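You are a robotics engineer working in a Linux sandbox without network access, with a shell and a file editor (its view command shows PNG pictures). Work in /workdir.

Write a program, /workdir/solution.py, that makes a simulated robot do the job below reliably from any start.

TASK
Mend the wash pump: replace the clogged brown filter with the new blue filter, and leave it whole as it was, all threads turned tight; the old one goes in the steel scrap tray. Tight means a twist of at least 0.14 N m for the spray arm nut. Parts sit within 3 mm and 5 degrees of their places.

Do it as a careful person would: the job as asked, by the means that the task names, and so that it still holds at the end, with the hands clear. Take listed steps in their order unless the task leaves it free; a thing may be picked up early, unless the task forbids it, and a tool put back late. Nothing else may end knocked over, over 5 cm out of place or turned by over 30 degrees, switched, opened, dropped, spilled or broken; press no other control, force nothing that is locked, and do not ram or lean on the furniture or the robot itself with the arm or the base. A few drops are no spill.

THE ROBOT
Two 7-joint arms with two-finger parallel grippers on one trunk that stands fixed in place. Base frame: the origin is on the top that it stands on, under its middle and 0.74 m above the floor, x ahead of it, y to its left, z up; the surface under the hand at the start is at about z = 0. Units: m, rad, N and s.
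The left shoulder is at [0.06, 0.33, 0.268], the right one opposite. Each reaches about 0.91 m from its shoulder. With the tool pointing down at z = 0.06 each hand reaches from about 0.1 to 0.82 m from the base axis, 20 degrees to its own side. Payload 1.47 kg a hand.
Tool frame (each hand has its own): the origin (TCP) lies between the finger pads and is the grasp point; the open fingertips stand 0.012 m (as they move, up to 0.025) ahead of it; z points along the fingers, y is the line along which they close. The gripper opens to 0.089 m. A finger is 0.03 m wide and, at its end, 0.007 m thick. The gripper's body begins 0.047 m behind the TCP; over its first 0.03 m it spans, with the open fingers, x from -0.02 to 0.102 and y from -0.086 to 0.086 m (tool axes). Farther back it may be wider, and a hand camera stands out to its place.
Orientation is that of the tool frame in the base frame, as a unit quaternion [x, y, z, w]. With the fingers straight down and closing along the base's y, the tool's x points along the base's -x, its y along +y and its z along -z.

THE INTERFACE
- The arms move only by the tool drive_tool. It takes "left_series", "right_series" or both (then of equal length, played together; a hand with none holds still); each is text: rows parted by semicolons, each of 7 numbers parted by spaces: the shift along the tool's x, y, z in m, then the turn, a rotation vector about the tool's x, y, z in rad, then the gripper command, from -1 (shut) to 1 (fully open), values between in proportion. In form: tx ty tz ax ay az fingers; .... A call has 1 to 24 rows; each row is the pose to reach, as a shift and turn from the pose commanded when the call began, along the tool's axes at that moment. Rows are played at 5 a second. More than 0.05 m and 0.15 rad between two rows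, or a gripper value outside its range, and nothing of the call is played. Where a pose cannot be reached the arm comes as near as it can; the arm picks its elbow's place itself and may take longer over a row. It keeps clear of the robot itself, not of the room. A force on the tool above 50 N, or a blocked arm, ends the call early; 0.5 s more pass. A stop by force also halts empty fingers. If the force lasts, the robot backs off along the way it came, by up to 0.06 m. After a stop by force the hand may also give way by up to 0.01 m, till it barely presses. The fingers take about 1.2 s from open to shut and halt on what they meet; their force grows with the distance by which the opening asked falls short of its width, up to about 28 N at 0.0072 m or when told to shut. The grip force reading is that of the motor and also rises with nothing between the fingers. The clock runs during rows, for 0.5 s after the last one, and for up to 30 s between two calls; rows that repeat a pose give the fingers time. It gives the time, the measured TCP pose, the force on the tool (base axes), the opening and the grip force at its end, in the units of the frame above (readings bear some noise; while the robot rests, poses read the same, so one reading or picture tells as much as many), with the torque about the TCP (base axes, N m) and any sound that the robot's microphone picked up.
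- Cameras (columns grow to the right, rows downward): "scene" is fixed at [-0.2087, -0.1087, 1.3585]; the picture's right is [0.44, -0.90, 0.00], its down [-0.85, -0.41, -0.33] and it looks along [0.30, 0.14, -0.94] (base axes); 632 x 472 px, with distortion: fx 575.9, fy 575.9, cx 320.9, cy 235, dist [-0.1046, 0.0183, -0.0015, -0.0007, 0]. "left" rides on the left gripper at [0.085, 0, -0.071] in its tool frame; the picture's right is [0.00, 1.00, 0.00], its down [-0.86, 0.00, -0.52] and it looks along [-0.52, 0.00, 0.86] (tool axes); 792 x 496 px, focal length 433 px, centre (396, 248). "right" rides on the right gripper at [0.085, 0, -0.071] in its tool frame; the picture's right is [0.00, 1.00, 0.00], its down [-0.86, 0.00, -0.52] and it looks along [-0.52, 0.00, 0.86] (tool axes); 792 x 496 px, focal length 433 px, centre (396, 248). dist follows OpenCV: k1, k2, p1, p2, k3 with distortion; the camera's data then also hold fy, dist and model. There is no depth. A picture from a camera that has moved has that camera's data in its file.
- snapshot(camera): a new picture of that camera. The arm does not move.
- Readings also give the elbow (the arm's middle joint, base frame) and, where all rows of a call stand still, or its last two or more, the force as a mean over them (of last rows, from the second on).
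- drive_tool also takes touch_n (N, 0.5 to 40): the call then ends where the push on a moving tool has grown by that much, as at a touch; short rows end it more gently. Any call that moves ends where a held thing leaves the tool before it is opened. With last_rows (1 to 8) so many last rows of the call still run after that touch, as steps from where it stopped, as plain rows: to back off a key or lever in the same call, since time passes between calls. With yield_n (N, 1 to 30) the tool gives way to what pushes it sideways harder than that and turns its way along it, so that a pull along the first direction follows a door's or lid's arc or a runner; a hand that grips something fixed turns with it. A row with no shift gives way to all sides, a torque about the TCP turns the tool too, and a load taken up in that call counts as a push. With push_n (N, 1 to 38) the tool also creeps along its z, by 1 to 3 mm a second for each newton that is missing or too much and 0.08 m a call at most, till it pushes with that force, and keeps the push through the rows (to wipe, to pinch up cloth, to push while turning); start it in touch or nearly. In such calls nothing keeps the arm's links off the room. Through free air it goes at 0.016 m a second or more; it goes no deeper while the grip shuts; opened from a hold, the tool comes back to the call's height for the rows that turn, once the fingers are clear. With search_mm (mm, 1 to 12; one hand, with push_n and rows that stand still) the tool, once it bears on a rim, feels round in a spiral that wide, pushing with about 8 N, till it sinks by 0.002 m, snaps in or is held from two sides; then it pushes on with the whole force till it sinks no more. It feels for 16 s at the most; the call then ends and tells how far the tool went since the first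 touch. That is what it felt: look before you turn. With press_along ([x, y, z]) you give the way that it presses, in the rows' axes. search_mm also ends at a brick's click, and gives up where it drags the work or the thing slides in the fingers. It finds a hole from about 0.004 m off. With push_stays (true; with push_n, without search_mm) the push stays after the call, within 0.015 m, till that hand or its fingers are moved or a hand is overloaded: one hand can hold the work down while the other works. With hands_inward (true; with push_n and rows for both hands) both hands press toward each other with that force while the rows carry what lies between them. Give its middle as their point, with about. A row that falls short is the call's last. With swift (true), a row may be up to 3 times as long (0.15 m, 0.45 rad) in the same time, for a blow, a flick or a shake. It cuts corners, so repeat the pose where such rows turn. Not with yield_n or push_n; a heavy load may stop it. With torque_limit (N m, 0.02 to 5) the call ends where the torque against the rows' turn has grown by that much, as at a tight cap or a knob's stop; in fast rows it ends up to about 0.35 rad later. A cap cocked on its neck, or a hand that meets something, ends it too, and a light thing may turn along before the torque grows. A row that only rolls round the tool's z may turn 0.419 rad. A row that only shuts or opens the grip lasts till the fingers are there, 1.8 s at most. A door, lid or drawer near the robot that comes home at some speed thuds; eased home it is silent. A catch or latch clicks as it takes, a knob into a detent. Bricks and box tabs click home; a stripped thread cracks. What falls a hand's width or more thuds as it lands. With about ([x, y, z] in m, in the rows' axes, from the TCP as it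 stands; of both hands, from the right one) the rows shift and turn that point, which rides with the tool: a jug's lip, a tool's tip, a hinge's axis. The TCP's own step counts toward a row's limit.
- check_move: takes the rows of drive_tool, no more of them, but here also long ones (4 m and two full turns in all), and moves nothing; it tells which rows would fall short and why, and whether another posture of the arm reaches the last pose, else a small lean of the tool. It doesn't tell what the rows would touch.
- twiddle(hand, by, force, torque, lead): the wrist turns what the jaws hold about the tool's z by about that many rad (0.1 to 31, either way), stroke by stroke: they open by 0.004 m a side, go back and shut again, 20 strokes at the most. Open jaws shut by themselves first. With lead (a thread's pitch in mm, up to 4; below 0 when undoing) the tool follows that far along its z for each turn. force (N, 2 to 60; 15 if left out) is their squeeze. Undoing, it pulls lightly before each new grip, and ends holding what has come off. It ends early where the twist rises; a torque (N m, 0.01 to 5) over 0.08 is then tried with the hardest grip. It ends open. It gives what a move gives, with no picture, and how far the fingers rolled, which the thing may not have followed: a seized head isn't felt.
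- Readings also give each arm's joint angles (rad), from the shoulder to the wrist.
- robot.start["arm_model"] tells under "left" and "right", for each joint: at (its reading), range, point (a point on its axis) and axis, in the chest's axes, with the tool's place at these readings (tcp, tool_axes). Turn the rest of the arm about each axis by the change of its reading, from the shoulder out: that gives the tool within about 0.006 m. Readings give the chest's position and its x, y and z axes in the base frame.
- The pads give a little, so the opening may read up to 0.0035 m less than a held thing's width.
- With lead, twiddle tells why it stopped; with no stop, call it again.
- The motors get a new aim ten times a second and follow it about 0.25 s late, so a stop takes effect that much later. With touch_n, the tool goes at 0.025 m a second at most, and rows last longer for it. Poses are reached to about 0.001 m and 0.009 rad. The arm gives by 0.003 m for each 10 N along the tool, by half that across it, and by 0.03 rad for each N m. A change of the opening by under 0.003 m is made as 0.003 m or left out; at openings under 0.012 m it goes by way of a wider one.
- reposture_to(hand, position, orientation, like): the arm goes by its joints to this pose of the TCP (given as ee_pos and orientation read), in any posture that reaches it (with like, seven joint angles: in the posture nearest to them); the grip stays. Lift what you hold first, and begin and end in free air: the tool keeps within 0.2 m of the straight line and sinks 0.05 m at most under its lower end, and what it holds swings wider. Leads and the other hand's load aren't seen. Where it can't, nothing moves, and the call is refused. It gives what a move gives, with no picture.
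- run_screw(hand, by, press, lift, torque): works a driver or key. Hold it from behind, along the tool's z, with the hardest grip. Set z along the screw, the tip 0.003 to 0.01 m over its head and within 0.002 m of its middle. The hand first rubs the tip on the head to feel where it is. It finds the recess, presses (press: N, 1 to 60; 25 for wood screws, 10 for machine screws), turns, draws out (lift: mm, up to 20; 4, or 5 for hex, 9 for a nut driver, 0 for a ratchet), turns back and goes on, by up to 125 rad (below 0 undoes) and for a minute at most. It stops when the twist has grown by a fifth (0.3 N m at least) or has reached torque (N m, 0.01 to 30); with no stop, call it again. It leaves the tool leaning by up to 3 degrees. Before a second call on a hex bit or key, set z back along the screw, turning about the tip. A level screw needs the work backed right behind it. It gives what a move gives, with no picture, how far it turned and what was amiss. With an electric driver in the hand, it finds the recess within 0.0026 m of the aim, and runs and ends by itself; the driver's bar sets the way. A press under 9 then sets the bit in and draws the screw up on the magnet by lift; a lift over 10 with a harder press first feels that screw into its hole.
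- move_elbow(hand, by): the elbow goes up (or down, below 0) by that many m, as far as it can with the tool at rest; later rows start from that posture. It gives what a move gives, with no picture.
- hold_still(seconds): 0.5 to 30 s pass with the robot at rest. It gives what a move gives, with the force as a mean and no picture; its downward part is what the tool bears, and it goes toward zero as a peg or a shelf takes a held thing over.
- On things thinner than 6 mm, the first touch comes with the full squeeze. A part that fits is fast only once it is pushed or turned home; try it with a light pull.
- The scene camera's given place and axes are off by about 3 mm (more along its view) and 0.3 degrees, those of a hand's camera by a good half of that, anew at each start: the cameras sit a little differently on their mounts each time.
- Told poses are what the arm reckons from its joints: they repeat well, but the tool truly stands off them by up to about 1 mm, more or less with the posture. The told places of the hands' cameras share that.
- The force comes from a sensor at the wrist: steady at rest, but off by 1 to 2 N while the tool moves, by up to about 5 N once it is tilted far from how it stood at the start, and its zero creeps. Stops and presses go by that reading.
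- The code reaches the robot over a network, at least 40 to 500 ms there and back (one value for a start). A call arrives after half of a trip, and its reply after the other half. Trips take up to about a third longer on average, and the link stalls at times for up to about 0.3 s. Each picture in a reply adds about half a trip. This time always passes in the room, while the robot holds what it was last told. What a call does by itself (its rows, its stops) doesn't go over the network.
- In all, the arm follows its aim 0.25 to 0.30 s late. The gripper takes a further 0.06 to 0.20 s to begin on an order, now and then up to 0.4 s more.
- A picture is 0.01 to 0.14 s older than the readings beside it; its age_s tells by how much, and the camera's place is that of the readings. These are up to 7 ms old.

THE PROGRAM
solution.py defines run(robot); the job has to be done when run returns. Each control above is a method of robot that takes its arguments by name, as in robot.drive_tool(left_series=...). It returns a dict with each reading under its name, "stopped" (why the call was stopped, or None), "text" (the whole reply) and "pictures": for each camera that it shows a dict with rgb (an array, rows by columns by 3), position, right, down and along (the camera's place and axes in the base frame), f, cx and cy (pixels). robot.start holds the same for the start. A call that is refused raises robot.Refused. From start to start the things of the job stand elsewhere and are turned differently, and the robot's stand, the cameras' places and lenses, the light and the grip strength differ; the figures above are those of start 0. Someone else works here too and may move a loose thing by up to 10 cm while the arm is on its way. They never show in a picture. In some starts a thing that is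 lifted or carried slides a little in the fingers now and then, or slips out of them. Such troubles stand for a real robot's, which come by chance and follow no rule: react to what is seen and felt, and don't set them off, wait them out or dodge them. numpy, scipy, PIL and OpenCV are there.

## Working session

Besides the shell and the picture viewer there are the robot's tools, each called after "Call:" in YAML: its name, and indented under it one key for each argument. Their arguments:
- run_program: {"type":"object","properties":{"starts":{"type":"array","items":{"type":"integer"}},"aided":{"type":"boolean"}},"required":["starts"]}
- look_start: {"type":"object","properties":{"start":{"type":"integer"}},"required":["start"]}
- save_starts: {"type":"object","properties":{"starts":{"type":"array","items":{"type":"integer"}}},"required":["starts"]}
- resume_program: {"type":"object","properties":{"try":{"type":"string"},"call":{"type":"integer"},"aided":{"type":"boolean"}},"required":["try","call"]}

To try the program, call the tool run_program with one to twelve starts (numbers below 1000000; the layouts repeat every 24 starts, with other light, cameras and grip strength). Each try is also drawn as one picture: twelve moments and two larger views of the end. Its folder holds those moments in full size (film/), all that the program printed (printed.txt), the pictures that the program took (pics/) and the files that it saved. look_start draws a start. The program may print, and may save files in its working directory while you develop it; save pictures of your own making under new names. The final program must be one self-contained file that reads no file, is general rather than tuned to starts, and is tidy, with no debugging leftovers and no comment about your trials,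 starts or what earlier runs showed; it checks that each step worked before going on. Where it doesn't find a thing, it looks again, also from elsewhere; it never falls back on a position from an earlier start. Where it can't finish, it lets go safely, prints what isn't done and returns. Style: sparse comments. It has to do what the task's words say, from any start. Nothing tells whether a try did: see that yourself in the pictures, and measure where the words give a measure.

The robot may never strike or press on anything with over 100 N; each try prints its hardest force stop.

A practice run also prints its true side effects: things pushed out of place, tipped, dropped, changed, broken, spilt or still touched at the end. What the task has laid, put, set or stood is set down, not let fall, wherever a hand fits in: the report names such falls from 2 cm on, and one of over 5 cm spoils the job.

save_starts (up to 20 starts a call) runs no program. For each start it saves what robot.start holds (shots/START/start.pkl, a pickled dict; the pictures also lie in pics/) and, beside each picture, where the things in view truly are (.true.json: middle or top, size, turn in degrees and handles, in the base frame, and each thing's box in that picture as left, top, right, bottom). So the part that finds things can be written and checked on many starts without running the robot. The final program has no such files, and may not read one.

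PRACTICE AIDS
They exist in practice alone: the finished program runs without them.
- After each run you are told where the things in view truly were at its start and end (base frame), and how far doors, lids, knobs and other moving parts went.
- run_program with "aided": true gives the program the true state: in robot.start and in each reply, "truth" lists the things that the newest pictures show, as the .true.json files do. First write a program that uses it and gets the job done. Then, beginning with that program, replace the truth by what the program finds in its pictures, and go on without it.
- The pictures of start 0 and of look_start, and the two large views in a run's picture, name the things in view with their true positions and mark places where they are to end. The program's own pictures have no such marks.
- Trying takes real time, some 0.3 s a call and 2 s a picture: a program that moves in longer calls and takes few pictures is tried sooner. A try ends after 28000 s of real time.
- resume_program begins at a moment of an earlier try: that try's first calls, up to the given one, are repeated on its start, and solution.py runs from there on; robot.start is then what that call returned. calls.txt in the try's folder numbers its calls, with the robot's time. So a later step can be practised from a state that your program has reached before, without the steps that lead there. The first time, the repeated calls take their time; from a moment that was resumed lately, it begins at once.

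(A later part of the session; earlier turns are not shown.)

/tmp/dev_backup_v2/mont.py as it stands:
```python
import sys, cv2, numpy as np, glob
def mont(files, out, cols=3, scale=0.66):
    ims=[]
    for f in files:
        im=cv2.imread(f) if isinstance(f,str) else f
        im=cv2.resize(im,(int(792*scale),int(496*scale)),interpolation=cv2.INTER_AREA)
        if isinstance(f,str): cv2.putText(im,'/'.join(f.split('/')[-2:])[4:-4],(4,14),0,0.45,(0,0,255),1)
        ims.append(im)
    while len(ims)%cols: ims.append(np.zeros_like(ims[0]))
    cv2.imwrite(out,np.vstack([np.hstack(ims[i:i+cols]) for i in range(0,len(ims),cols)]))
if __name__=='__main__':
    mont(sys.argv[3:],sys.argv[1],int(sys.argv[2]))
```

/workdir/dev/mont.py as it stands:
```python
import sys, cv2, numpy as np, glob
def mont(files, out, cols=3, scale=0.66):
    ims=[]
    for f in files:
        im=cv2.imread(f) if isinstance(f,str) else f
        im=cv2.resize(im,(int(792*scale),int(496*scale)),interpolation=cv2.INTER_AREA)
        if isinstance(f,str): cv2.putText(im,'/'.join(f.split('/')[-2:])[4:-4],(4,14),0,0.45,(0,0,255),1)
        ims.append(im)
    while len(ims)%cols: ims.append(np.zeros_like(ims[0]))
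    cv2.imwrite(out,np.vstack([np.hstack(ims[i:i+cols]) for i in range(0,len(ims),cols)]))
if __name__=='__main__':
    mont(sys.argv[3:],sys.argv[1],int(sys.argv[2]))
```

```bash
cd /workdir; sed -n 1,520p solution.py
```

```text
"""Replaces the wash pump's filter: nut off, spray arm off, filters swapped, all put back and tightened."""
from contextlib import contextmanager, suppress
from dataclasses import dataclass
from itertools import product

import cv2
import numpy as np
from scipy.spatial.transform import Rotation

UP = np.array([0.0, 0.0, 1.0])
FULL_OPENING = 0.0887

NUT, ARM, OLD, NEW = "nut", "spray arm", "brown filter", "blue filter"
PUMP, TRAY, LEAFLET = "pump", "tray", "leaflet"
# On its side the spray arm has another outline and is gripped differently, so it goes by another name.
TOPPLED = "toppled spray arm"
ROUND, BARS = (NUT, OLD, NEW), (ARM, TOPPLED)


@dataclass(frozen=True)
class Part:
    width: float        # across the hub that is gripped
    height: float
    radius: float       # greatest reach from the axis
    grip: float         # height of the grasp point over the underside
    seat: float = 0.0   # height of the underside on the pump
    blade: float = 0.0  # width across a blade


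PARTS = {
    NUT: Part(0.038, 0.020, 0.019, 0.026, 0.100),
    ARM: Part(0.042, 0.022, 0.120, 0.026, 0.076, blade=0.0235),
    OLD: Part(0.040, 0.030, 0.065, 0.033, 0.046),
    NEW: Part(0.040, 0.030, 0.065, 0.033, 0.046),
    TOPPLED: Part(0.022, 0.042, 0.120, 0.043, blade=0.016),
}
DECK, STUD_TOP, PITCH = 0.050, 0.113, 0.00175
TRAY_HALF, TRAY_RIM, TRAY_FLOOR = 0.095, 0.022, 0.004
LEAFLET_HALF, LEAFLET_FOOT, LEAFLET_RIDGE, LEAFLET_TOP = 0.21, 0.0965, 0.045, 0.265


class Trouble(Exception):
    """A step didn't work out."""


def wrap(angle):
    return (angle + np.pi) % (2 * np.pi) - np.pi


def turn(vector):
    return Rotation.from_rotvec(vector).as_matrix()


def rotvec(matrix):
    return Rotation.from_matrix(matrix).as_rotvec()


def unit(vector):
    return vector / np.linalg.norm(vector)


def ring(radius, z, count, start=0.0, end=2 * np.pi):
    a = start + (np.arange(count) + 0.5) * (end - start) / count
    return np.c_[radius * np.cos(a), radius * np.sin(a), np.full(count, z)]


@dataclass(frozen=True)
class Pose:
    """A frame. A thing's origin is the middle of its underside, its x lies along its length."""
    p: np.ndarray
    R: np.ndarray

    @staticmethod
    def flat(x, y, z=0.0, yaw=0.0):
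        return Pose(np.array([x, y, z], float), turn(yaw * UP))

    @staticmethod
    def tool(p, heading, lean=0.0):
        """Fingers down, camera towards heading; lean tips the fingers away from the camera's side."""
        return Pose(np.array(p, float), turn(heading * UP) @ np.diag([1.0, -1.0, -1.0]) @ turn([0, -lean, 0]))

    def __matmul__(self, other):
        return Pose(self.p + self.R @ other.p, self.R @ other.R)

    def inverse(self):
        return Pose(-self.R.T @ self.p, self.R.T)

    def apply(self, points):
        return points @ self.R.T + self.p

    def shifted(self, by):
        return Pose(self.p + by, self.R)

    def at_height(self, z):
        return self.shifted((z - self.p[2]) * UP)

    def levelled(self):
        return Pose.flat(*self.p, self.yaw)

    def backed(self, distance):
        return self.shifted(-distance * self.R[:, 2])

    def spun(self, angle):
        return self @ Pose.flat(0, 0, 0, angle)

    @property
    def yaw(self):
        return np.arctan2(self.R[1, 0], self.R[0, 0])

    @property
    def tilt(self):
        return np.arccos(np.clip(self.R[2, 2], -1, 1))


def apart(a, b):
    return np.linalg.norm(a.p[:2] - b.p[:2])


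def difference(a, b):
    """The distance and the angle between two poses."""
    return np.array([np.linalg.norm(a.p - b.p), np.linalg.norm(rotvec(a.R.T @ b.R))])


class Hand:
    """One arm, moved by poses in the base frame. The arms share their latest reading."""

    def __init__(self, robot, side, reading):
        self.robot, self.side, self.reading = robot, side, reading
        self.shoulder = np.add(robot.start["arm_model"][side]["point"][0], robot.start["chest position"])
        self.opening = FULL_OPENING

    def read(self, name):
        return np.array(self.reading[f"{self.side}_{name}"], float)

    @property
    def pose(self):
        return Pose(self.read("ee_pos"), Rotation.from_quat(self.read("orientation")).as_matrix())

    @property
    def width(self):
        return float(self.read("gripper_width"))

    def polar(self, pose):
        """Radius, azimuth, heading off the radius (about the last joint's angle) and the tool's lean."""
        d = pose.p[:2] - self.shoulder[:2]
        azimuth = np.arctan2(d[1], d[0])
        heading = np.arctan2(-pose.R[1, 1], -pose.R[0, 1]) - np.pi / 2
        lean = rotvec(Pose.tool(pose.p, heading).R.T @ pose.R)
        return np.hypot(*d), azimuth, wrap(heading - azimuth), lean

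    def reaches(self, pose, roll_limit=2.3):
        flange = pose.p - 0.247 * pose.R[:, 2] - self.shoulder
        along = flange @ pose.R[:, 2]
        across = np.sqrt(max(flange @ flange - along ** 2, 0.0))
        _, azimuth, roll, _ = self.polar(pose)
        return 0.141 < np.hypot(along, across - 0.076) < 0.61 and abs(roll) <= roll_limit and abs(azimuth) < 2.4

    def series(self, rows):
        fingers = 2 * self.opening / FULL_OPENING - 1
        text = ";".join(" ".join(f"{v:.5f}" for v in (*row, fingers)) for row in rows)
        return {f"{self.side}_series": text}

    def rows_to(self, poses):
        back, rows, last = self.pose.inverse(), [], np.zeros(3)
        for pose in poses:
            relative = back @ pose
            spin = rotvec(relative.R)
            last = spin - 2 * np.pi * unit(spin) if np.linalg.norm(spin - last) > np.pi else spin
            rows.append(np.r_[relative.p, last])
        return rows

    def play(self, rows, **options):
        self.reading.update(self.robot.drive_tool(**self.series(rows), **options))
        return self.reading["stopped"]

    def follow(self, waypoints, step=0.03, **options):
        """Goes through the waypoints; returns why it was stopped, or None."""
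        todo = list(waypoints)
        while todo:
            poses, last = [], self.pose
            while todo and len(poses) < 24:
                shift, spin = todo[0].p - last.p, rotvec(last.R.T @ todo[0].R)
                count = max(1, np.ceil(max(np.linalg.norm(shift) / step, np.linalg.norm(spin) / 0.13)))
                last = Pose(last.p + shift / count, last.R @ turn(spin / count))
                poses.append(last)
                if count == 1:
                    todo.pop(0)
            if self.play(self.rows_to(poses), **options):
                return self.reading["stopped"]
        return None

    def error(self, goal):
        return difference(self.pose, goal)

    def settle(self, goal, within=0.0006):
        for _ in range(3):
            shift, spin = self.error(goal)
            if shift < within and spin < 12 * within:
                return
            if shift > 0.02 or spin > 0.1:
                break
            self.follow([goal])
        if self.error(goal)[0] > max(0.003, within):
            raise Trouble(f"the {self.side} hand fell short of its pose")

    def can_follow(self, waypoints):
        picks = np.unique(np.linspace(0, len(waypoints) - 1, 12).round().astype(int))
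        reply = self.robot.check_move(**self.series(self.rows_to([waypoints[i] for i in picks])))
        return "fall short" not in reply["text"]

    def feel_to(self, goal, force, step=0.005):
        """Moves slowly to the goal; True if it met something first."""
        return bool(self.follow([goal], step, touch_n=force))

    def roll(self, angle, feed=0.0, step=0.4, **options):
        count = int(np.ceil(abs(angle) / step))
        return self.play([np.array([0, 0, feed, 0, 0, angle]) * k / count for k in range(1, count + 1)], **options)

    def set_opening(self, opening):
        self.opening = min(opening, FULL_OPENING)
        self.play([np.zeros(6)])

    def feel_for_hole(self, millimetres):
        self.play([np.zeros(6)], push_n=6, search_mm=millimetres, press_along=list(-self.pose.R[2]))

    def raise_elbow(self):
        self.reading.update(self.robot.move_elbow(hand=self.side, by=0.2))

    def reposture(self, pose, like):
        orientation = Rotation.from_matrix(pose.R).as_quat()
        self.reading.update(self.robot.reposture_to(hand=self.side, position=list(pose.p),
                                                    orientation=list(orientation), like=like))

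    def rest(self, seconds=0.5):
        self.reading.update(self.robot.hold_still(seconds=seconds))


def cylinder(radius, z0, z1):
    return np.vstack([ring(radius, z0, 16), ring(radius, z1, 16)])


def box(xs, ys, zs):
    return np.array([(x, y, z) for x in xs for y in ys for z in zs], float)


FILTER_SOLIDS = [cylinder(0.065, 0, 0.005), cylinder(0.020, 0, 0.030)]
SOLIDS = {
    NUT: [cylinder(0.019, 0, 0.020)],
    ARM: [cylinder(0.021, 0, 0.022), box((-0.12, 0.12), (-0.012, 0.012), (0.004, 0.018))],
    OLD: FILTER_SOLIDS,
    NEW: FILTER_SOLIDS,
    TOPPLED: [box((-0.021, 0.021), (-0.011, 0.011), (0, 0.042)), box((-0.12, 0.12), (-0.008, 0.008), (0.008, 0.034))],
    PUMP: [box((-0.097, 0.097), (-0.08, 0.08), (0, 0.045)), cylinder(0.007, 0, STUD_TOP)],
    TRAY: [],
    LEAFLET: [np.array([(x, y, z) for x in (-LEAFLET_HALF, LEAFLET_HALF)
                        for y, z in ((-LEAFLET_FOOT, 0), (LEAFLET_RIDGE, LEAFLET_TOP), (LEAFLET_FOOT, 0))])],
}


def finger_solids(opening):
    half = opening / 2
    reach = 0.024 - 0.012 * (opening / FULL_OPENING) ** 2
    return [np.vstack([box((-0.015, 0.015), (side * half, side * (half + 0.007)), [reach]),
                       box((-0.016, 0.016), (side * half, side * (half + 0.016)), [-0.045])]) for side in (-1, 1)]


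def gripper_outline(opening):
    """Points on the gripper's lower and outer faces, in the tool frame."""
    half = opening / 2
    profile = [(half + 0.007, 0.023), (half, 0.023), (half + 0.013, 0.0), (half + 0.022, -0.02),
               (half + 0.042, -0.047), (half + 0.042, -0.08)]
    fingers = [(x, side * y, z) for y, z in profile for side in (-1, 1) for x in (-0.016, 0.016)]
    camera = [(x, y, z) for x, z in ((0.03, -0.047), (0.065, -0.047), (0.102, -0.047), (0.112, -0.085))
              for y in (-0.022, 0.022)]
    return np.vstack([fingers, camera, ring(0.05, -0.08, 8), ring(0.07, -0.2, 8)])


def part_outline(name):
    if name in BARS:
        return np.array([(x, y, 0.0) for x in np.linspace(-0.12, 0.12, 11) for y in (-0.012, 0.012)])
    radius = PARTS[name].radius
    return np.vstack([ring(radius, 0, 16 if radius > 0.03 else 6), ring(radius / 2, 0, 7), np.zeros((1, 3))])


class Terrain:
    """The things on the table and the robot's own feet, as heights that the hand has to stay above."""
    WALL = 9.0

    def __init__(self, things, shoulders, skip=()):
        self.things = {name: pose for name, pose in things.items() if name not in skip}
        self.shoulders = shoulders

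    def height(self, points, margin):
        x, y = points[..., 0], points[..., 1]
        top = np.zeros(x.shape)

        def raise_to(inside, z):
            np.maximum(top, np.where(inside, z, 0.0), out=top)

        for shoulder in self.shoulders:
            radius = np.hypot(x - shoulder[0], y - shoulder[1])
            raise_to(radius < 0.064 + margin, 0.03)
            raise_to(radius < 0.048 + margin, self.WALL)
        raise_to((x < 0.08 + margin) & (abs(y) < 0.045 + margin), 0.16)
        raise_to((x < 0.035 + margin) & (abs(y) < 0.035 + margin), self.WALL)
        for name, pose in self.things.items():
            cos, sin = np.cos(pose.yaw), np.sin(pose.yaw)
            u = (x - pose.p[0]) * cos + (y - pose.p[1]) * sin
            v = (y - pose.p[1]) * cos - (x - pose.p[0]) * sin
            radius = np.hypot(u, v) - margin
            if name == PUMP:
                raise_to((abs(u) < 0.098 + margin) & (abs(v) < 0.082 + margin), DECK)
                raise_to((u < 0.146 + margin) & (u > -0.128 - margin) & (abs(v) < 0.04 + margin), DECK)
                raise_to(radius < 0.012, STUD_TOP)
            elif name == TRAY:
                extent = np.maximum(abs(u), abs(v))
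                raise_to(extent < TRAY_HALF, TRAY_FLOOR)
                raise_to(abs(extent - TRAY_HALF + 0.004) < 0.004 + margin, TRAY_RIM)
            elif name == LEAFLET:
                slack = margin + 0.01
                front = (v + LEAFLET_FOOT + slack) / (LEAFLET_FOOT + LEAFLET_RIDGE)
                back = (LEAFLET_FOOT + slack - v) / (LEAFLET_FOOT - LEAFLET_RIDGE)
                slope = np.minimum(np.minimum(front, back), 1.0)
                raise_to((abs(u) < LEAFLET_HALF + slack) & (slope > 0), LEAFLET_TOP * slope + 0.01)
            else:
                for solid in SOLIDS[name]:
                    long, wide = solid[:, :2].max(axis=0) + margin
                    inside = (abs(u) < long) & (abs(v) < wide) & (radius < np.hypot(*solid[0, :2]))
                    raise_to(inside, pose.apply(solid)[:, 2].max())
        return top

    def headroom(self, points, margin):
        """By how much the lowest of the points clears what is under it."""
        return (points[..., 2] - self.height(points, margin)).min(axis=-1)


def arch(along, floor):
    """The lowest line without dips that stays on or above floor."""
    hull = []
    for point in zip(along, floor):
        while len(hull) > 1 and ((hull[-1][0] - hull[-2][0]) * (point[1] - hull[-2][1])
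                                 >= (hull[-1][1] - hull[-2][1]) * (point[0] - hull[-2][0])):
            hull.pop()
        hull.append(point)
    return np.interp(along, *np.transpose(hull))


def plan_routes(hand, start, goal, outline, terrain, margin=0.012, clearance=0.015):
    """Paths round the hand's shoulder that clear the terrain, the lowest and shortest first."""
    (r0, a0, roll0, lean0), (r1, a1, roll1, lean1) = hand.polar(start), hand.polar(goal)
    length = np.hypot(r1 - r0, (a1 - a0) * (r0 + r1) / 2) + 0.1 * abs(a1 + roll1 - a0 - roll0)
    along = np.linspace(0, 1, int(length / 0.012) + 3)
    routes = []
    for bow in (0.0, -0.03, 0.03, -0.06, 0.07) if length > 0.1 else (0.0,):
        for early in (1.0, 0.5, 2.0) if abs(roll1 - roll0) > 0.5 else (1.0,):
            poses = []
            for t in along:
                radius, azimuth = r0 + (r1 - r0) * t + bow * np.sin(np.pi * t), a0 + (a1 - a0) * t
                s = t ** early if early >= 1 else 1 - (1 - t) ** (1 / early)
                p = hand.shoulder * [1, 1, 0] + radius * np.array([np.cos(azimuth), np.sin(azimuth), 0])
                pose = Pose.tool(p, azimuth + roll0 + (roll1 - roll0) * s)
                poses.append(Pose(p, pose.R @ turn(lean0 + (lean1 - lean0) * t)))
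            floor = clearance - terrain.headroom(np.array([pose.apply(outline) for pose in poses]), margin)
            if floor[1:-1].max() > 0.42:
                continue
            floor[0], floor[-1] = max(start.p[2], floor[1]), max(goal.p[2], floor[-2])
            heights = arch(along, floor)
            while heights.max() < 0.42 and not all(hand.reaches(pose.at_height(z), np.pi)
                                                   for pose, z in zip(poses[1:-1], heights[1:-1])):
                heights = heights + 0.02
            if heights.max() < 0.43:
                path = [pose.at_height(z) for pose, z in zip(poses, heights)]
                routes.append((heights.max() + heights.mean() + 0.2 * abs(bow) + 0.002 * (early != 1), path))
    return [thin_out(path) + [goal] for _, path in sorted(routes, key=lambda route: route[0])]


def thin_out(path):
    kept = [path[0]]
    for pose, following in zip(path[1:], path[2:]):
        if any(difference(kept[-1], following) > (0.029, 0.125)):
            kept.append(pose)
    return kept + [path[-1]]


BRIGHT = np.array([1, 1, 1]) / 3
BLUE = np.array([-0.6, 0, 0.6])
NOT_GREEN = np.array([1.0, -2.0, 1.0])
WHITE, DARK = 0.6 * NOT_GREEN + BRIGHT, 0.6 * NOT_GREEN - BRIGHT


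@dataclass(frozen=True)
class Edge:
    """A line on a thing, across which a mix of the log colours rises from outside to inside."""
    points: np.ndarray
    normals: np.ndarray
    colour: np.ndarray
    drop: float = 0.0   # on the side that faces the camera, the outline lies this much lower

    def seen_from(self, eye):
        facing = np.einsum("ij,ij->i", eye - self.points, self.normals) > 0
        return self.points - np.outer(facing, self.drop * UP)


def circle(radius, z, count, colour, drop=0.0, centres=((0, 0),), arcs=((0, 2 * np.pi),)):
    normals = np.vstack([ring(1, 0, count, *arc) for arc in arcs])
    points = np.vstack([radius * normals + [x, y, z] for x, y in centres])
    return Edge(points, np.tile(normals, (len(centres), 1)), colour, drop)


def lines(segments, count, colour, drop=0.0):
    """Straight edges, each with the inside on its left as seen from above."""
    t = (np.arange(count)[:, None] + 0.5) / count
    ends = np.array(segments, float)
    normals = [unit(np.cross(b - a, UP)) for a, b in ends]
    return Edge(np.vstack([a + t * (b - a) for a, b in ends]), np.repeat(normals, count, axis=0), colour, drop)


def both_ways(*segments):
    return [*segments, *(np.multiply(segment, [-1, -1, 1]) for segment in segments)]


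def rectangle(x, y, z, corner):
    return both_ways([(x, corner - y, z), (x, y - corner, z)], [(x - corner, y, z), (corner - x, y, z)])


def leaflet_edges():
    w, foot, ridge, top = LEAFLET_HALF, -LEAFLET_FOOT, LEAFLET_RIDGE, LEAFLET_TOP
    edges = [lines([[(-w, foot, 0), (w, foot, 0)]], 60, NOT_GREEN)]
    for z in (0.02, 0.06, 0.10):
        y = foot + (ridge - foot) * z / top
        step = 0.02 * np.array([0, (ridge - foot) / top, 1])
        sides = [[[w, y, z] - step, [w, y, z] + step], [[-w, y, z] + step, [-w, y, z] - step]]
        edges.append(lines(sides, 10, NOT_GREEN + 0.5 * BRIGHT))
    return edges


SCREWS = [(x, y) for x in (-0.086, 0.086) for y in (-0.068, 0.068)]
EDGES = {
    NUT: [circle(0.0183, 0.0175, 32, DARK, 0.0175), circle(0.0172, 0.02, 20, BRIGHT)],
    ARM: [lines(both_ways([(0.022, -0.0129, 0.014), (0.113, -0.0099, 0.014)],
                          [(0.113, 0.0099, 0.014), (0.022, 0.0129, 0.014)]), 10, WHITE),
          circle(0.0212, 0.0207, 8, WHITE, arcs=((1.0, 2.14), (-2.14, -1.0))),
          circle(0.0117, 0.021, 24, -BRIGHT)],
    OLD: [circle(0.0659, 0.005, 56, -1.5 * BLUE, 0.004), circle(0.0604, 0.0045, 24, BLUE - 0.5 * BRIGHT)],
    NEW: [circle(0.0656, 0.0047, 48, 0.15 * BRIGHT + BLUE, 0.005), circle(0.0604, 0.0037, 32, -BLUE),
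          circle(0.0198, 0.029, 24, BLUE, 0.0265)],
    TOPPLED: [lines(both_ways([(0.024, -0.008, 0.031), (0.11, -0.008, 0.029)],
                              [(0.11, 0.008, 0.029), (0.024, 0.008, 0.031)]), 10, WHITE, 0.018),
              lines(both_ways([(-0.008, -0.0113, 0.041), (0.008, -0.0113, 0.041)]), 5, WHITE, 0.04),
              lines(both_ways([(0.12, -0.003, 0.025), (0.12, 0.003, 0.025)]), 4, WHITE, 0.008)],
    PUMP: [lines(rectangle(0.0988, 0.0813, 0.047, 0.012), 10, NOT_GREEN - 0.4 * BRIGHT),
           circle(0.0038, 0.051, 10, BRIGHT, centres=SCREWS), circle(0.069, 0.0503, 32, -BRIGHT)],
    TRAY: [lines(rectangle(TRAY_HALF, TRAY_HALF, TRAY_RIM, 0.012), 16, NOT_GREEN)],
    LEAFLET: leaflet_edges(),
}


def nudged(pose, step):
    return Pose(pose.p + step[:3], turn(step[3:]) @ pose.R)


def cut(solid, depth):
    """The part of a convex solid on one side of a plane, given its points' depths on that side."""
    kept = depth > 0
    share = depth[kept, None] / (depth[kept, None] - depth[~kept])
    crossings = solid[kept, None] + share[..., None] * (solid[~kept] - solid[kept, None])
    return np.vstack([solid[kept], crossings.reshape(-1, 3)])


class View:
    """A picture of a hand's camera. The solids (convex point sets) are what rides with that hand."""

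    def __init__(self, picture, solids=(), mount=np.zeros(6)):
        self.image = np.log(cv2.GaussianBlur(picture["rgb"].astype(np.float32), (0, 0), 0.8) + 25)
        axes = Rotation.from_matrix(np.column_stack([picture[k] for k in ("right", "down", "along")]))
        self.told = Pose(np.array(picture["position"], float), axes.as_matrix())
        self.f, self.centre = picture["f"], np.array([picture["cx"], picture["cy"]])
        self.solids = list(solids)
        self.set_mount(mount)

    def set_mount(self, mount):
        self.camera = self.told @ Pose(mount[:3], turn(mount[3:]))

    def project(self, points):
        q = (points - self.camera.p) @ self.camera.R
        return self.f * q[..., :2] / np.maximum(q[..., 2:], 0.005) + self.centre

    def clear(self, solids, z):
        """The pixels in which none of the solids hides what lies at height z."""
        mask = np.zeros(self.image.shape[:2], np.float32)
        mask[4:-4, 4:-4] = 1
        for points in (*solids, *self.solids):
            if points[:, 2].max() > z + 0.002:
                above = cut(points, points[:, 2] - z)
                ahead = cut(above, (above - self.camera.p) @ self.camera.R[:, 2] - 0.01)
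                if len(ahead):
                    cv2.fillConvexPoly(mask, cv2.convexHull(self.project(ahead).astype(np.int32)), 0)
        return cv2.erode(mask, np.ones((5, 5), np.uint8))

    @staticmethod
    def sample(image, pixels, border=cv2.BORDER_CONSTANT):
        return cv2.remap(image, pixels.astype(np.float32), None, cv2.INTER_LINEAR, borderMode=border)

    def colours(self, points, solids):
        """The log colours at level points, and which of the points are in sight."""
        pixels = self.project(points).reshape(len(points), -1, 2)
        return self.sample(self.image, pixels), self.sample(self.clear(solids, points[..., 2].max()), pixels) > 0.99

    def slopes(self, edge, z, grid, cell, solids):
        """Squashed colour gradients on a level grid, and where that grid is seen."""
        distance = max(self.camera.p[2] - z, 0.05)
        feature = cv2.GaussianBlur(self.image @ edge.colour.astype(np.float32), (0, 0), 0.35 * cell * self.f / distance)
        field, seen = np.zeros(grid.shape[:2] + (2,), np.float32), np.zeros(grid.shape[:2], np.float32)
        for level, side in ((z, 1), (z - edge.drop, -1)) if edge.drop else ((z, 0),):
            pixels = self.project(grid + level * UP)
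            clear = self.sample(self.clear(solids, level), pixels) > 0.99
            slope = np.dstack(np.gradient(self.sample(feature, pixels, cv2.BORDER_REPLICATE)))
            valid = clear & (side * np.einsum("ijk,ijk->ij", slope, (self.camera.p - grid)[..., :2]) >= 0)
            field += slope * (valid / (np.linalg.norm(slope, axis=2) + 0.06))[..., None]
            seen = np.maximum(seen, clear)
```

Call:
run_program:
  starts: [6000,6001,6002,6003,6004,6005,6006,6007,6008,6009,6010,6011]
  aided: false

```text
start 6000: the program ran to its end; ended at 574 s after 366 calls; force stops 0; side effects: none; picture: runs/045_start6000/film.png
truly, at the start (base frame, m): blue filter middle [0.314, 0.475, 0.015], turned 3.0 degrees; white spray arm middle [0.17, 0.15, 0.087], turned -90.0 degrees; spray arm nut middle [0.17, 0.15, 0.11], turned -90.0 degrees; clogged brown filter middle [0.17, 0.15, 0.061], turned -90.0 degrees; leaflet middle [0.488, 0.162, 0.133], turned -91.0 degrees; wash pump middle [0.17, 0.141, 0.057], turned -90.0 degrees
truly, at the end (base frame, m): blue filter middle [0.17, 0.149, 0.061], turned -86.0 degrees; white spray arm middle [0.169, 0.15, 0.087], turned -90.0 degrees; spray arm nut middle [0.17, 0.15, 0.11], turned -89.0 degrees; clogged brown filter middle [0.201, -0.162, 0.019], turned -106.0 degrees; wash pump middle [0.17, 0.141, 0.057], turned -90.0 degrees; leaflet middle [0.488, 0.162, 0.133], turned -91.0 degrees; steel scrap tray middle [0.2, -0.16, 0.011], turned -90.0 degrees
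The pump has its new filter, the nut is tight and the old filter is in the tray.

start 6001: the program ran to its end; ended at 480 s after 337 calls; force stops 0; side effects: none; picture: runs/045_start6001/film.png
truly, at the start (base frame, m): blue filter middle [0.143, 0.475, 0.015], turned 95.0 degrees; white spray arm middle [0.17, 0.15, 0.087], turned -90.0 degrees; spray arm nut middle [0.17, 0.15, 0.11], turned -90.0 degrees; clogged brown filter middle [0.17, 0.15, 0.061], turned -90.0 degrees; pump scrap top [0.2, -0.16, 0.004], turned -90.0 degrees; leaflet middle [0.475, 0.137, 0.133], turned -90.0 degrees; wash pump middle [0.17, 0.141, 0.057], turned -90.0 degrees; steel scrap tray middle [0.2, -0.16, 0.011], turned -90.0 degrees
truly, at the end (base frame, m): blue filter middle [0.17, 0.149, 0.061], turned -23.0 degrees; white spray arm middle [0.17, 0.15, 0.087], turned -90.0 degrees; spray arm nut middle [0.17, 0.15, 0.11], turned -87.0 degrees; clogged brown filter middle [0.199, -0.16, 0.019], turned -106.0 degrees; pump scrap top [0.2, -0.16, 0.004], turned -90.0 degrees; wash pump middle [0.17, 0.141, 0.057], turned -90.0 degrees; leaflet middle [0.475, 0.137, 0.133], turned -90.0 degrees; steel scrap tray middle [0.2, -0.16, 0.011], turned -90.0 degrees
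The pump has its new filter, the nut is tight and the old filter is in the tray.

start 6002: the program ran to its end; ended at 579 s after 367 calls; force stops 0; side effects: none; picture: runs/045_start6002/film.png
truly, at the start (base frame, m): blue filter middle [0.324, 0.421, 0.015], turned 3.0 degrees; white spray arm middle [0.17, 0.15, 0.087], turned -90.0 degrees; spray arm nut middle [0.17, 0.15, 0.11], turned -90.0 degrees; clogged brown filter middle [0.17, 0.15, 0.061], turned -90.0 degrees; pump scrap top [0.2, -0.16, 0.004], turned -90.0 degrees; leaflet middle [0.497, 0.098, 0.133], turned -100.0 degrees; wash pump middle [0.17, 0.141, 0.057], turned -90.0 degrees
truly, at the end (base frame, m): blue filter middle [0.17, 0.15, 0.061], turned -74.0 degrees; white spray arm middle [0.17, 0.15, 0.087], turned -90.0 degrees; spray arm nut middle [0.17, 0.15, 0.11], turned -85.0 degrees; clogged brown filter middle [0.201, -0.162, 0.019], turned -105.0 degrees; pump scrap top [0.2, -0.16, 0.004], turned -90.0 degrees; wash pump middle [0.17, 0.142, 0.057], turned -90.0 degrees; leaflet middle [0.497, 0.098, 0.133], turned -100.0 degrees; steel scrap tray middle [0.2, -0.16, 0.011], turned -90.0 degrees
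Trying again: the blue filter slipped out of the fingers.
The pump has its new filter, the nut is tight and the old filter is in the tray.

start 6003: the program ran to its end; ended at 522 s after 338 calls; force stops 0; side effects: none; picture: runs/045_start6003/film.png
truly, at the start (base frame, m): blue filter middle [0.218, 0.409, 0.015], turned 82.0 degrees; white spray arm middle [0.17, 0.15, 0.087], turned -90.0 degrees; spray arm nut middle [0.17, 0.15, 0.11], turned -90.0 degrees; clogged brown filter middle [0.17, 0.15, 0.061], turned -90.0 degrees; pump scrap top [0.2, -0.16, 0.004], turned -90.0 degrees; leaflet middle [0.464, 0.213, 0.133], turned -86.0 degrees; wash pump middle [0.17, 0.141, 0.057], turned -90.0 degrees; steel scrap tray middle [0.2, -0.16, 0.011], turned -90.0 degrees
truly, at the end (base frame, m): blue filter middle [0.17, 0.149, 0.061], turned -4.0 degrees; white spray arm middle [0.17, 0.149, 0.087], turned -90.0 degrees; spray arm nut middle [0.17, 0.15, 0.11], turned -85.0 degrees; clogged brown filter middle [0.201, -0.162, 0.019], turned -105.0 degrees; pump scrap top [0.2, -0.16, 0.004], turned -90.0 degrees; wash pump middle [0.17, 0.141, 0.057], turned -90.0 degrees; leaflet middle [0.464, 0.213, 0.133], turned -86.0 degrees; steel scrap tray middle [0.2, -0.16, 0.011], turned -90.0 degrees
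The pump has its new filter, the nut is tight and the old filter is in the tray.

start 6004: the program ran to its end; ended at 486 s after 338 calls; force stops 0; side effects: none; picture: runs/045_start6004/film.png
truly, at the start (base frame, m): blue filter middle [0.151, 0.542, 0.015], turned 107.0 degrees; white spray arm middle [0.17, 0.15, 0.087], turned -90.0 degrees; spray arm nut middle [0.17, 0.15, 0.11], turned -90.0 degrees; clogged brown filter middle [0.17, 0.15, 0.061], turned -90.0 degrees; pump scrap top [0.2, -0.16, 0.004], turned -90.0 degrees; leaflet middle [0.475, 0.251, 0.133], turned -73.0 degrees; wash pump middle [0.17, 0.141, 0.057], turned -90.0 degrees; steel scrap tray middle [0.2, -0.16, 0.011], turned -90.0 degrees
truly, at the end (base frame, m): blue filter middle [0.172, 0.151, 0.061], turned -17.0 degrees; white spray arm middle [0.171, 0.151, 0.087], turned -90.0 degrees; spray arm nut middle [0.171, 0.151, 0.11], turned -70.0 degrees; clogged brown filter middle [0.201, -0.161, 0.019], turned -105.0 degrees; pump scrap top [0.2, -0.16, 0.004], turned -90.0 degrees; wash pump middle [0.171, 0.143, 0.057], turned -90.0 degrees; leaflet middle [0.475, 0.251, 0.133], turned -73.0 degrees; steel scrap tray middle [0.2, -0.16, 0.011], turned -90.0 degrees
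The pump has its new filter, the nut is tight and the old filter is in the tray.

start 6005: the program ran to its end; ended at 433 s after 333 calls; force stops 0; side effects: none; picture: runs/045_start6005/film.png
truly, at the start (base frame, m): blue filter middle [0.226, 0.411, 0.015], turned -23.0 degrees; white spray arm middle [0.17, 0.15, 0.087], turned -90.0 degrees; spray arm nut middle [0.17, 0.15, 0.11], turned -90.0 degrees; clogged brown filter middle [0.17, 0.15, 0.061], turned -90.0 degrees; pump scrap top [0.2, -0.16, 0.004], turned -90.0 degrees; leaflet middle [0.517, 0.105, 0.133], turned -85.0 degrees
truly, at the end (base frame, m): blue filter middle [0.17, 0.15, 0.061], turned -104.0 degrees; white spray arm middle [0.17, 0.149, 0.087], turned -90.0 degrees; spray arm nut middle [0.17, 0.15, 0.11], turned -88.0 degrees; clogged brown filter middle [0.2, -0.161, 0.019], turned -106.0 degrees; pump scrap top [0.2, -0.16, 0.004], turned -90.0 degrees; wash pump middle [0.17, 0.142, 0.057], turned -90.0 degrees; leaflet middle [0.517, 0.105, 0.133], turned -85.0 degrees; steel scrap tray middle [0.2, -0.16, 0.011], turned -90.0 degrees
The pump has its new filter, the nut is tight and the old filter is in the tray.

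start 6006: the program ran to its end; ended at 444 s after 335 calls; force stops 0; side effects: none; picture: runs/045_start6006/film.png
truly, at the start (base frame, m): blue filter middle [0.231, 0.382, 0.015], turned -83.0 degrees; white spray arm middle [0.17, 0.15, 0.087], turned -90.0 degrees; spray arm nut middle [0.17, 0.15, 0.11], turned -90.0 degrees; clogged brown filter middle [0.17, 0.15, 0.061], turned -90.0 degrees; pump scrap top [0.2, -0.16, 0.004], turned -90.0 degrees; leaflet middle [0.475, 0.122, 0.133], turned -102.0 degrees; wash pump middle [0.17, 0.141, 0.057], turned -90.0 degrees; steel scrap tray middle [0.2, -0.16, 0.011], turned -90.0 degrees
truly, at the end (base frame, m): blue filter middle [0.17, 0.15, 0.061], turned -159.0 degrees; white spray arm middle [0.17, 0.15, 0.087], turned -90.0 degrees; spray arm nut middle [0.17, 0.151, 0.11], turned -80.0 degrees; clogged brown filter middle [0.2, -0.161, 0.019], turned -105.0 degrees; pump scrap top [0.2, -0.16, 0.004], turned -90.0 degrees; wash pump middle [0.17, 0.142, 0.057], turned -90.0 degrees; leaflet middle [0.475, 0.122, 0.133], turned -102.0 degrees; steel scrap tray middle [0.2, -0.16, 0.011], turned -90.0 degrees
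The pump has its new filter, the nut is tight and the old filter is in the tray.

start 6007: the program ran to its end; ended at 510 s after 334 calls; force stops 0; side effects: none; picture: runs/045_start6007/film.png
truly, at the start (base frame, m): blue filter middle [0.279, 0.452, 0.015], turned 147.0 degrees; white spray arm middle [0.17, 0.15, 0.087], turned -90.0 degrees; spray arm nut middle [0.17, 0.15, 0.11], turned -90.0 degrees; clogged brown filter middle [0.17, 0.15, 0.061], turned -90.0 degrees; pump scrap top [0.2, -0.16, 0.004], turned -90.0 degrees; leaflet middle [0.512, 0.044, 0.133], turned -101.0 degrees; wash pump middle [0.17, 0.141, 0.057], turned -90.0 degrees; steel scrap tray middle [0.2, -0.16, 0.011], turned -90.0 degrees
truly, at the end (base frame, m): blue filter middle [0.17, 0.149, 0.061], turned 57.0 degrees; white spray arm middle [0.17, 0.15, 0.087], turned -90.0 degrees; spray arm nut middle [0.17, 0.15, 0.11], turned -57.0 degrees; clogged brown filter middle [0.201, -0.161, 0.019], turned -105.0 degrees; pump scrap top [0.2, -0.16, 0.004], turned -90.0 degrees; wash pump middle [0.17, 0.142, 0.057], turned -90.0 degrees; leaflet middle [0.512, 0.044, 0.133], turned -101.0 degrees; steel scrap tray middle [0.2, -0.16, 0.011], turned -90.0 degrees
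The pump has its new filter, the nut is tight and the old filter is in the tray.

start 6008: the program ran to its end; ended at 519 s after 308 calls; force stops 0; side effects: none; picture: runs/045_start6008/film.png
truly, at the start (base frame, m): blue filter middle [0.213, 0.396, 0.015], turned 138.0 degrees; white spray arm middle [0.17, 0.15, 0.087], turned -90.0 degrees; spray arm nut middle [0.17, 0.15, 0.11], turned -90.0 degrees; clogged brown filter middle [0.17, 0.15, 0.061], turned -90.0 degrees; pump scrap top [0.2, -0.16, 0.004], turned -90.0 degrees; leaflet middle [0.474, 0.016, 0.133], turned -84.0 degrees; wash pump middle [0.17, 0.141, 0.057], turned -90.0 degrees; steel scrap tray middle [0.2, -0.16, 0.011], turned -90.0 degrees
truly, at the end (base frame, m): blue filter middle [0.17, 0.15, 0.061], turned 55.0 degrees; white spray arm middle [0.17, 0.151, 0.087], turned -89.0 degrees; spray arm nut middle [0.17, 0.15, 0.11], turned -84.0 degrees; clogged brown filter middle [0.2, -0.161, 0.019], turned -106.0 degrees; pump scrap top [0.2, -0.16, 0.004], turned -90.0 degrees; wash pump middle [0.17, 0.141, 0.057], turned -90.0 degrees; leaflet middle [0.474, 0.016, 0.133], turned -84.0 degrees; steel scrap tray middle [0.2, -0.16, 0.011], turned -90.0 degrees
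The pump has its new filter, the nut is tight and the old filter is in the tray.

start 6009: the program ran to its end; ended at 458 s after 316 calls; force stops 0; side effects: none; picture: runs/045_start6009/film.png
truly, at the start (base frame, m): blue filter middle [0.178, 0.498, 0.015], turned -57.0 degrees; white spray arm middle [0.17, 0.15, 0.087], turned -90.0 degrees; spray arm nut middle [0.17, 0.15, 0.11], turned -90.0 degrees; clogged brown filter middle [0.17, 0.15, 0.061], turned -90.0 degrees; pump scrap top [0.2, -0.16, 0.004], turned -90.0 degrees; leaflet middle [0.47, 0.153, 0.133], turned -80.0 degrees; wash pump middle [0.17, 0.141, 0.057], turned -90.0 degrees
truly, at the end (base frame, m): blue filter middle [0.171, 0.149, 0.061], turned -171.0 degrees; white spray arm middle [0.17, 0.149, 0.087], turned -90.0 degrees; spray arm nut middle [0.17, 0.15, 0.11], turned -83.0 degrees; clogged brown filter middle [0.2, -0.161, 0.019], turned -106.0 degrees; pump scrap top [0.2, -0.16, 0.004], turned -90.0 degrees; wash pump middle [0.17, 0.141, 0.057], turned -90.0 degrees; leaflet middle [0.47, 0.153, 0.133], turned -80.0 degrees; steel scrap tray middle [0.2, -0.16, 0.011], turned -90.0 degrees
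The pump has its new filter, the nut is tight and the old filter is in the tray.

start 6010: the program ran to its end; ended at 502 s after 316 calls; force stops 0; side effects: none; picture: runs/045_start6010/film.png
truly, at the start (base frame, m): blue filter middle [0.072, 0.5, 0.015], turned 124.0 degrees; white spray arm middle [0.17, 0.15, 0.087], turned -90.0 degrees; spray arm nut middle [0.17, 0.15, 0.11], turned -90.0 degrees; clogged brown filter middle [0.17, 0.15, 0.061], turned -90.0 degrees; pump scrap top [0.2, -0.16, 0.004], turned -90.0 degrees; leaflet middle [0.49, 0.133, 0.133], turned -94.0 degrees; wash pump middle [0.17, 0.141, 0.057], turned -90.0 degrees; steel scrap tray middle [0.2, -0.16, 0.011], turned -90.0 degrees
truly, at the end (base frame, m): blue filter middle [0.171, 0.15, 0.061], turned -21.0 degrees; white spray arm middle [0.17, 0.149, 0.087], turned -90.0 degrees; spray arm nut middle [0.17, 0.15, 0.11], turned -86.0 degrees; clogged brown filter middle [0.201, -0.161, 0.019], turned -106.0 degrees; pump scrap top [0.2, -0.16, 0.004], turned -90.0 degrees; wash pump middle [0.17, 0.142, 0.057], turned -90.0 degrees; leaflet middle [0.49, 0.133, 0.133], turned -94.0 degrees; steel scrap tray middle [0.2, -0.16, 0.011], turned -90.0 degrees
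The pump has its new filter, the nut is tight and the old filter is in the tray.

start 6011: the program ran to its end; ended at 453 s after 325 calls; force stops 0; side effects: none; picture: runs/045_start6011/film.png
truly, at the start (base frame, m): blue filter middle [0.271, 0.491, 0.015], turned 14.0 degrees; white spray arm middle [0.17, 0.15, 0.087], turned -90.0 degrees; spray arm nut middle [0.17, 0.15, 0.11], turned -90.0 degrees; clogged brown filter middle [0.17, 0.15, 0.061], turned -90.0 degrees; pump scrap top [0.2, -0.16, 0.004], turned -90.0 degrees; leaflet middle [0.492, 0.066, 0.133], turned -80.0 degrees; wash pump middle [0.17, 0.141, 0.057], turned -90.0 degrees
truly, at the end (base frame, m): blue filter middle [0.17, 0.149, 0.061], turned -82.0 degrees; white spray arm middle [0.17, 0.149, 0.087], turned -90.0 degrees; spray arm nut middle [0.17, 0.15, 0.11], turned -84.0 degrees; clogged brown filter middle [0.2, -0.162, 0.019], turned -105.0 degrees; pump scrap top [0.2, -0.16, 0.004], turned -90.0 degrees; wash pump middle [0.17, 0.142, 0.057], turned -90.0 degrees; leaflet middle [0.492, 0.066, 0.133], turned -80.0 degrees; steel scrap tray middle [0.2, -0.16, 0.011], turned -90.0 degrees
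The pump has its new filter, the nut is tight and the old filter is in the tray.
```

```bash
cd /workdir; grep -n "def " solution.py | sed -n 60,200p; echo; tail -32 runs/045_start6007/calls.txt | cut -c1-260
```

```text
473:    def __init__(self, picture, solids=(), mount=np.zeros(6)):
481:    def set_mount(self, mount):
484:    def project(self, points):
488:    def clear(self, solids, z):
501:    def sample(image, pixels, border=cv2.BORDER_CONSTANT):
504:    def colours(self, points, solids):
509:    def slopes(self, edge, z, grid, cell, solids):
523:    def match(self, edges, pose, solids, reach):
549:    def misfit(self, found, pose):
553:def solve(misfit, weights, x, spread, scale):
573:    def merit(self):
577:def freedom(name, level=0.02, rise=1e-5, tilt=1e-5):
581:def fit(name, pose, views, solids, reach=0.005, slack=0.0008, **limits):
589:        def misfit(x):
600:def calibrate(things, names, views, solids_without):
605:    def posed(x):
610:    def misfit(x):
625:def candidates(name, z, views, solids, low, high, count=8):
654:def refit(name, pose, views, solids, reach=0.005, **limits):
665:def lies(name):
669:def loose(name):
674:def leanings(name):
689:    def __init__(self, robot, hand, shoulders):
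699:    def lie(self, name):
703:    def terrain(self, *skip):
706:    def solids(self, *skip):
713:    def on_post(self, name):
716:    def in_tray(self, name):
720:    def update(self, name, pose):
731:    def look(self):
741:    def measure_grip(self, view):
750:    def believes(self, sighting, views):
761:    def confirm(self, name, views, keep=True, reach=0.005, **limits):
769:    def shows_nozzles(self, views):
780:    def bounds(self, near, reach):
783:    def guess_on_post(self, name, views):
787:    def possible(self, name, pose):
795:    def plausible(self, sightings, views):
801:    def search(self, name, views, near=None):
812:    def suspects(self, name, views, near, reach):
827:    def verify(self, name, views, near):
840:    def calibrate(self, views):
845:    def mark_bare(self, views):
851:    def bare_share(self, points):
870:    def __init__(self, robot):
882:    def azimuth(self, pose):
885:    def out_at(self, azimuth, radius, z, roll=0.0, lean=0.0):
889:    def over(self, pose, z, roll=0.0):
892:    def check_hold(self):
900:    def move(self, waypoints, within=0.0006, hand=None):
910:    def feel_to(self, goal, force):
915:    def travel(self, goal, hand=None):
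926:    def rise_to(self, z):
930:    def unwind(self):
941:    def views_from(self, poses):
953:    def sweep(self, wide):
958:    def examine(self, name, near):
964:    def locate(self, name, views, near=None):
972:    def find_again(self, name):
984:    def find_anywhere(self, name, views=()):
991:    def survey(self):
1013:    def study_pump(self):
1032:    def plan_grasp(self, name):
1052:    def still_there(self, name, keep=True):
1066:    def approach(self, name, grasp, look_closely):
1085:    def grip(self, name, width):
1093:    def hold(self, name):
1098:    def take(self, name):
1127:    def fetch(self, name):
1141:    def meeting_place(self):
1153:    def turn_over(self):
1176:    def helper_out(self):
1195:    def roll_upright(self, middle, tip):
1207:    def take_back(self):
1218:    def parking_place(self, name):
1244:    def place_on(self, name, base):
1255:    def tool_at(self, place):
1258:    def height_of_held(self):
1261:    def lower(self, place, force=4):
1266:    def comes_down(self, place):
1270:    def release(self):
1274:    def let_go(self):
1280:    def lay_down(self):
1292:    def park(self, name):
1297:    def bring_over(self, name, base, z):
1308:    def scrap(self, name):
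1318:    def thread_on(self, name, depth, tolerance):
1333:    def seat(self, name):
1339:    def is_seated(self, name, views):
1349:    def regrip(self, roll):
1358:    def turn_nut(self, angle, **options):
1367:    def unscrew(self):
1377:    def draw_tight(self):
1387:    def screw_on(self, name):
1404:    def transfer(self, name, deliver, attempts=7):
1419:    def inspect(self):
1435:    def withdraw(self):
1447:    def steps(self):
1460:def run(robot):

303 472.4 s drive_tool
304 473.3 s drive_tool
305 474.5 s drive_tool
306 475.4 s drive_tool
307 476.4 s drive_tool
308 477.4 s drive_tool
309 478.4 s drive_tool
310 479.3 s drive_tool
311 480.3 s drive_tool
312 481.3 s drive_tool
313 482.2 s drive_tool
314 483.2 s drive_tool
315 484.2 s drive_tool
316 485.1 s drive_tool
317 486.1 s drive_tool
318 487.1 s drive_tool
319 488.1 s drive_tool
320 489.1 s drive_tool
321 490.0 s drive_tool
322 491.4 s drive_tool
323 492.8 s drive_tool
324 493.0 s check_move
325 497.2 s drive_tool
326 497.4 s snapshot
327 497.9 s check_move
328 502.2 s drive_tool
329 503.2 s drive_tool
330 503.4 s snapshot
331 503.8 s check_move
332 507.4 s drive_tool
333 507.6 s snapshot
334 509.4 s drive_tool
```

```bash
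cd /workdir/dev; fs=""; for s in 6000 6001 6002 6003 6004 6005 6006 6007 6008 6009 6010 6011; do fs="$fs $(ls ../runs/045_start$s/pics/*_left.png | tail -1)"; done; python mont.py /tmp/me.png 3 $fs; ls -la /tmp/me.png
```

```text
-rw-r--r-- 1 agent agent 3047845 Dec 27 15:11 /tmp/me.png
```

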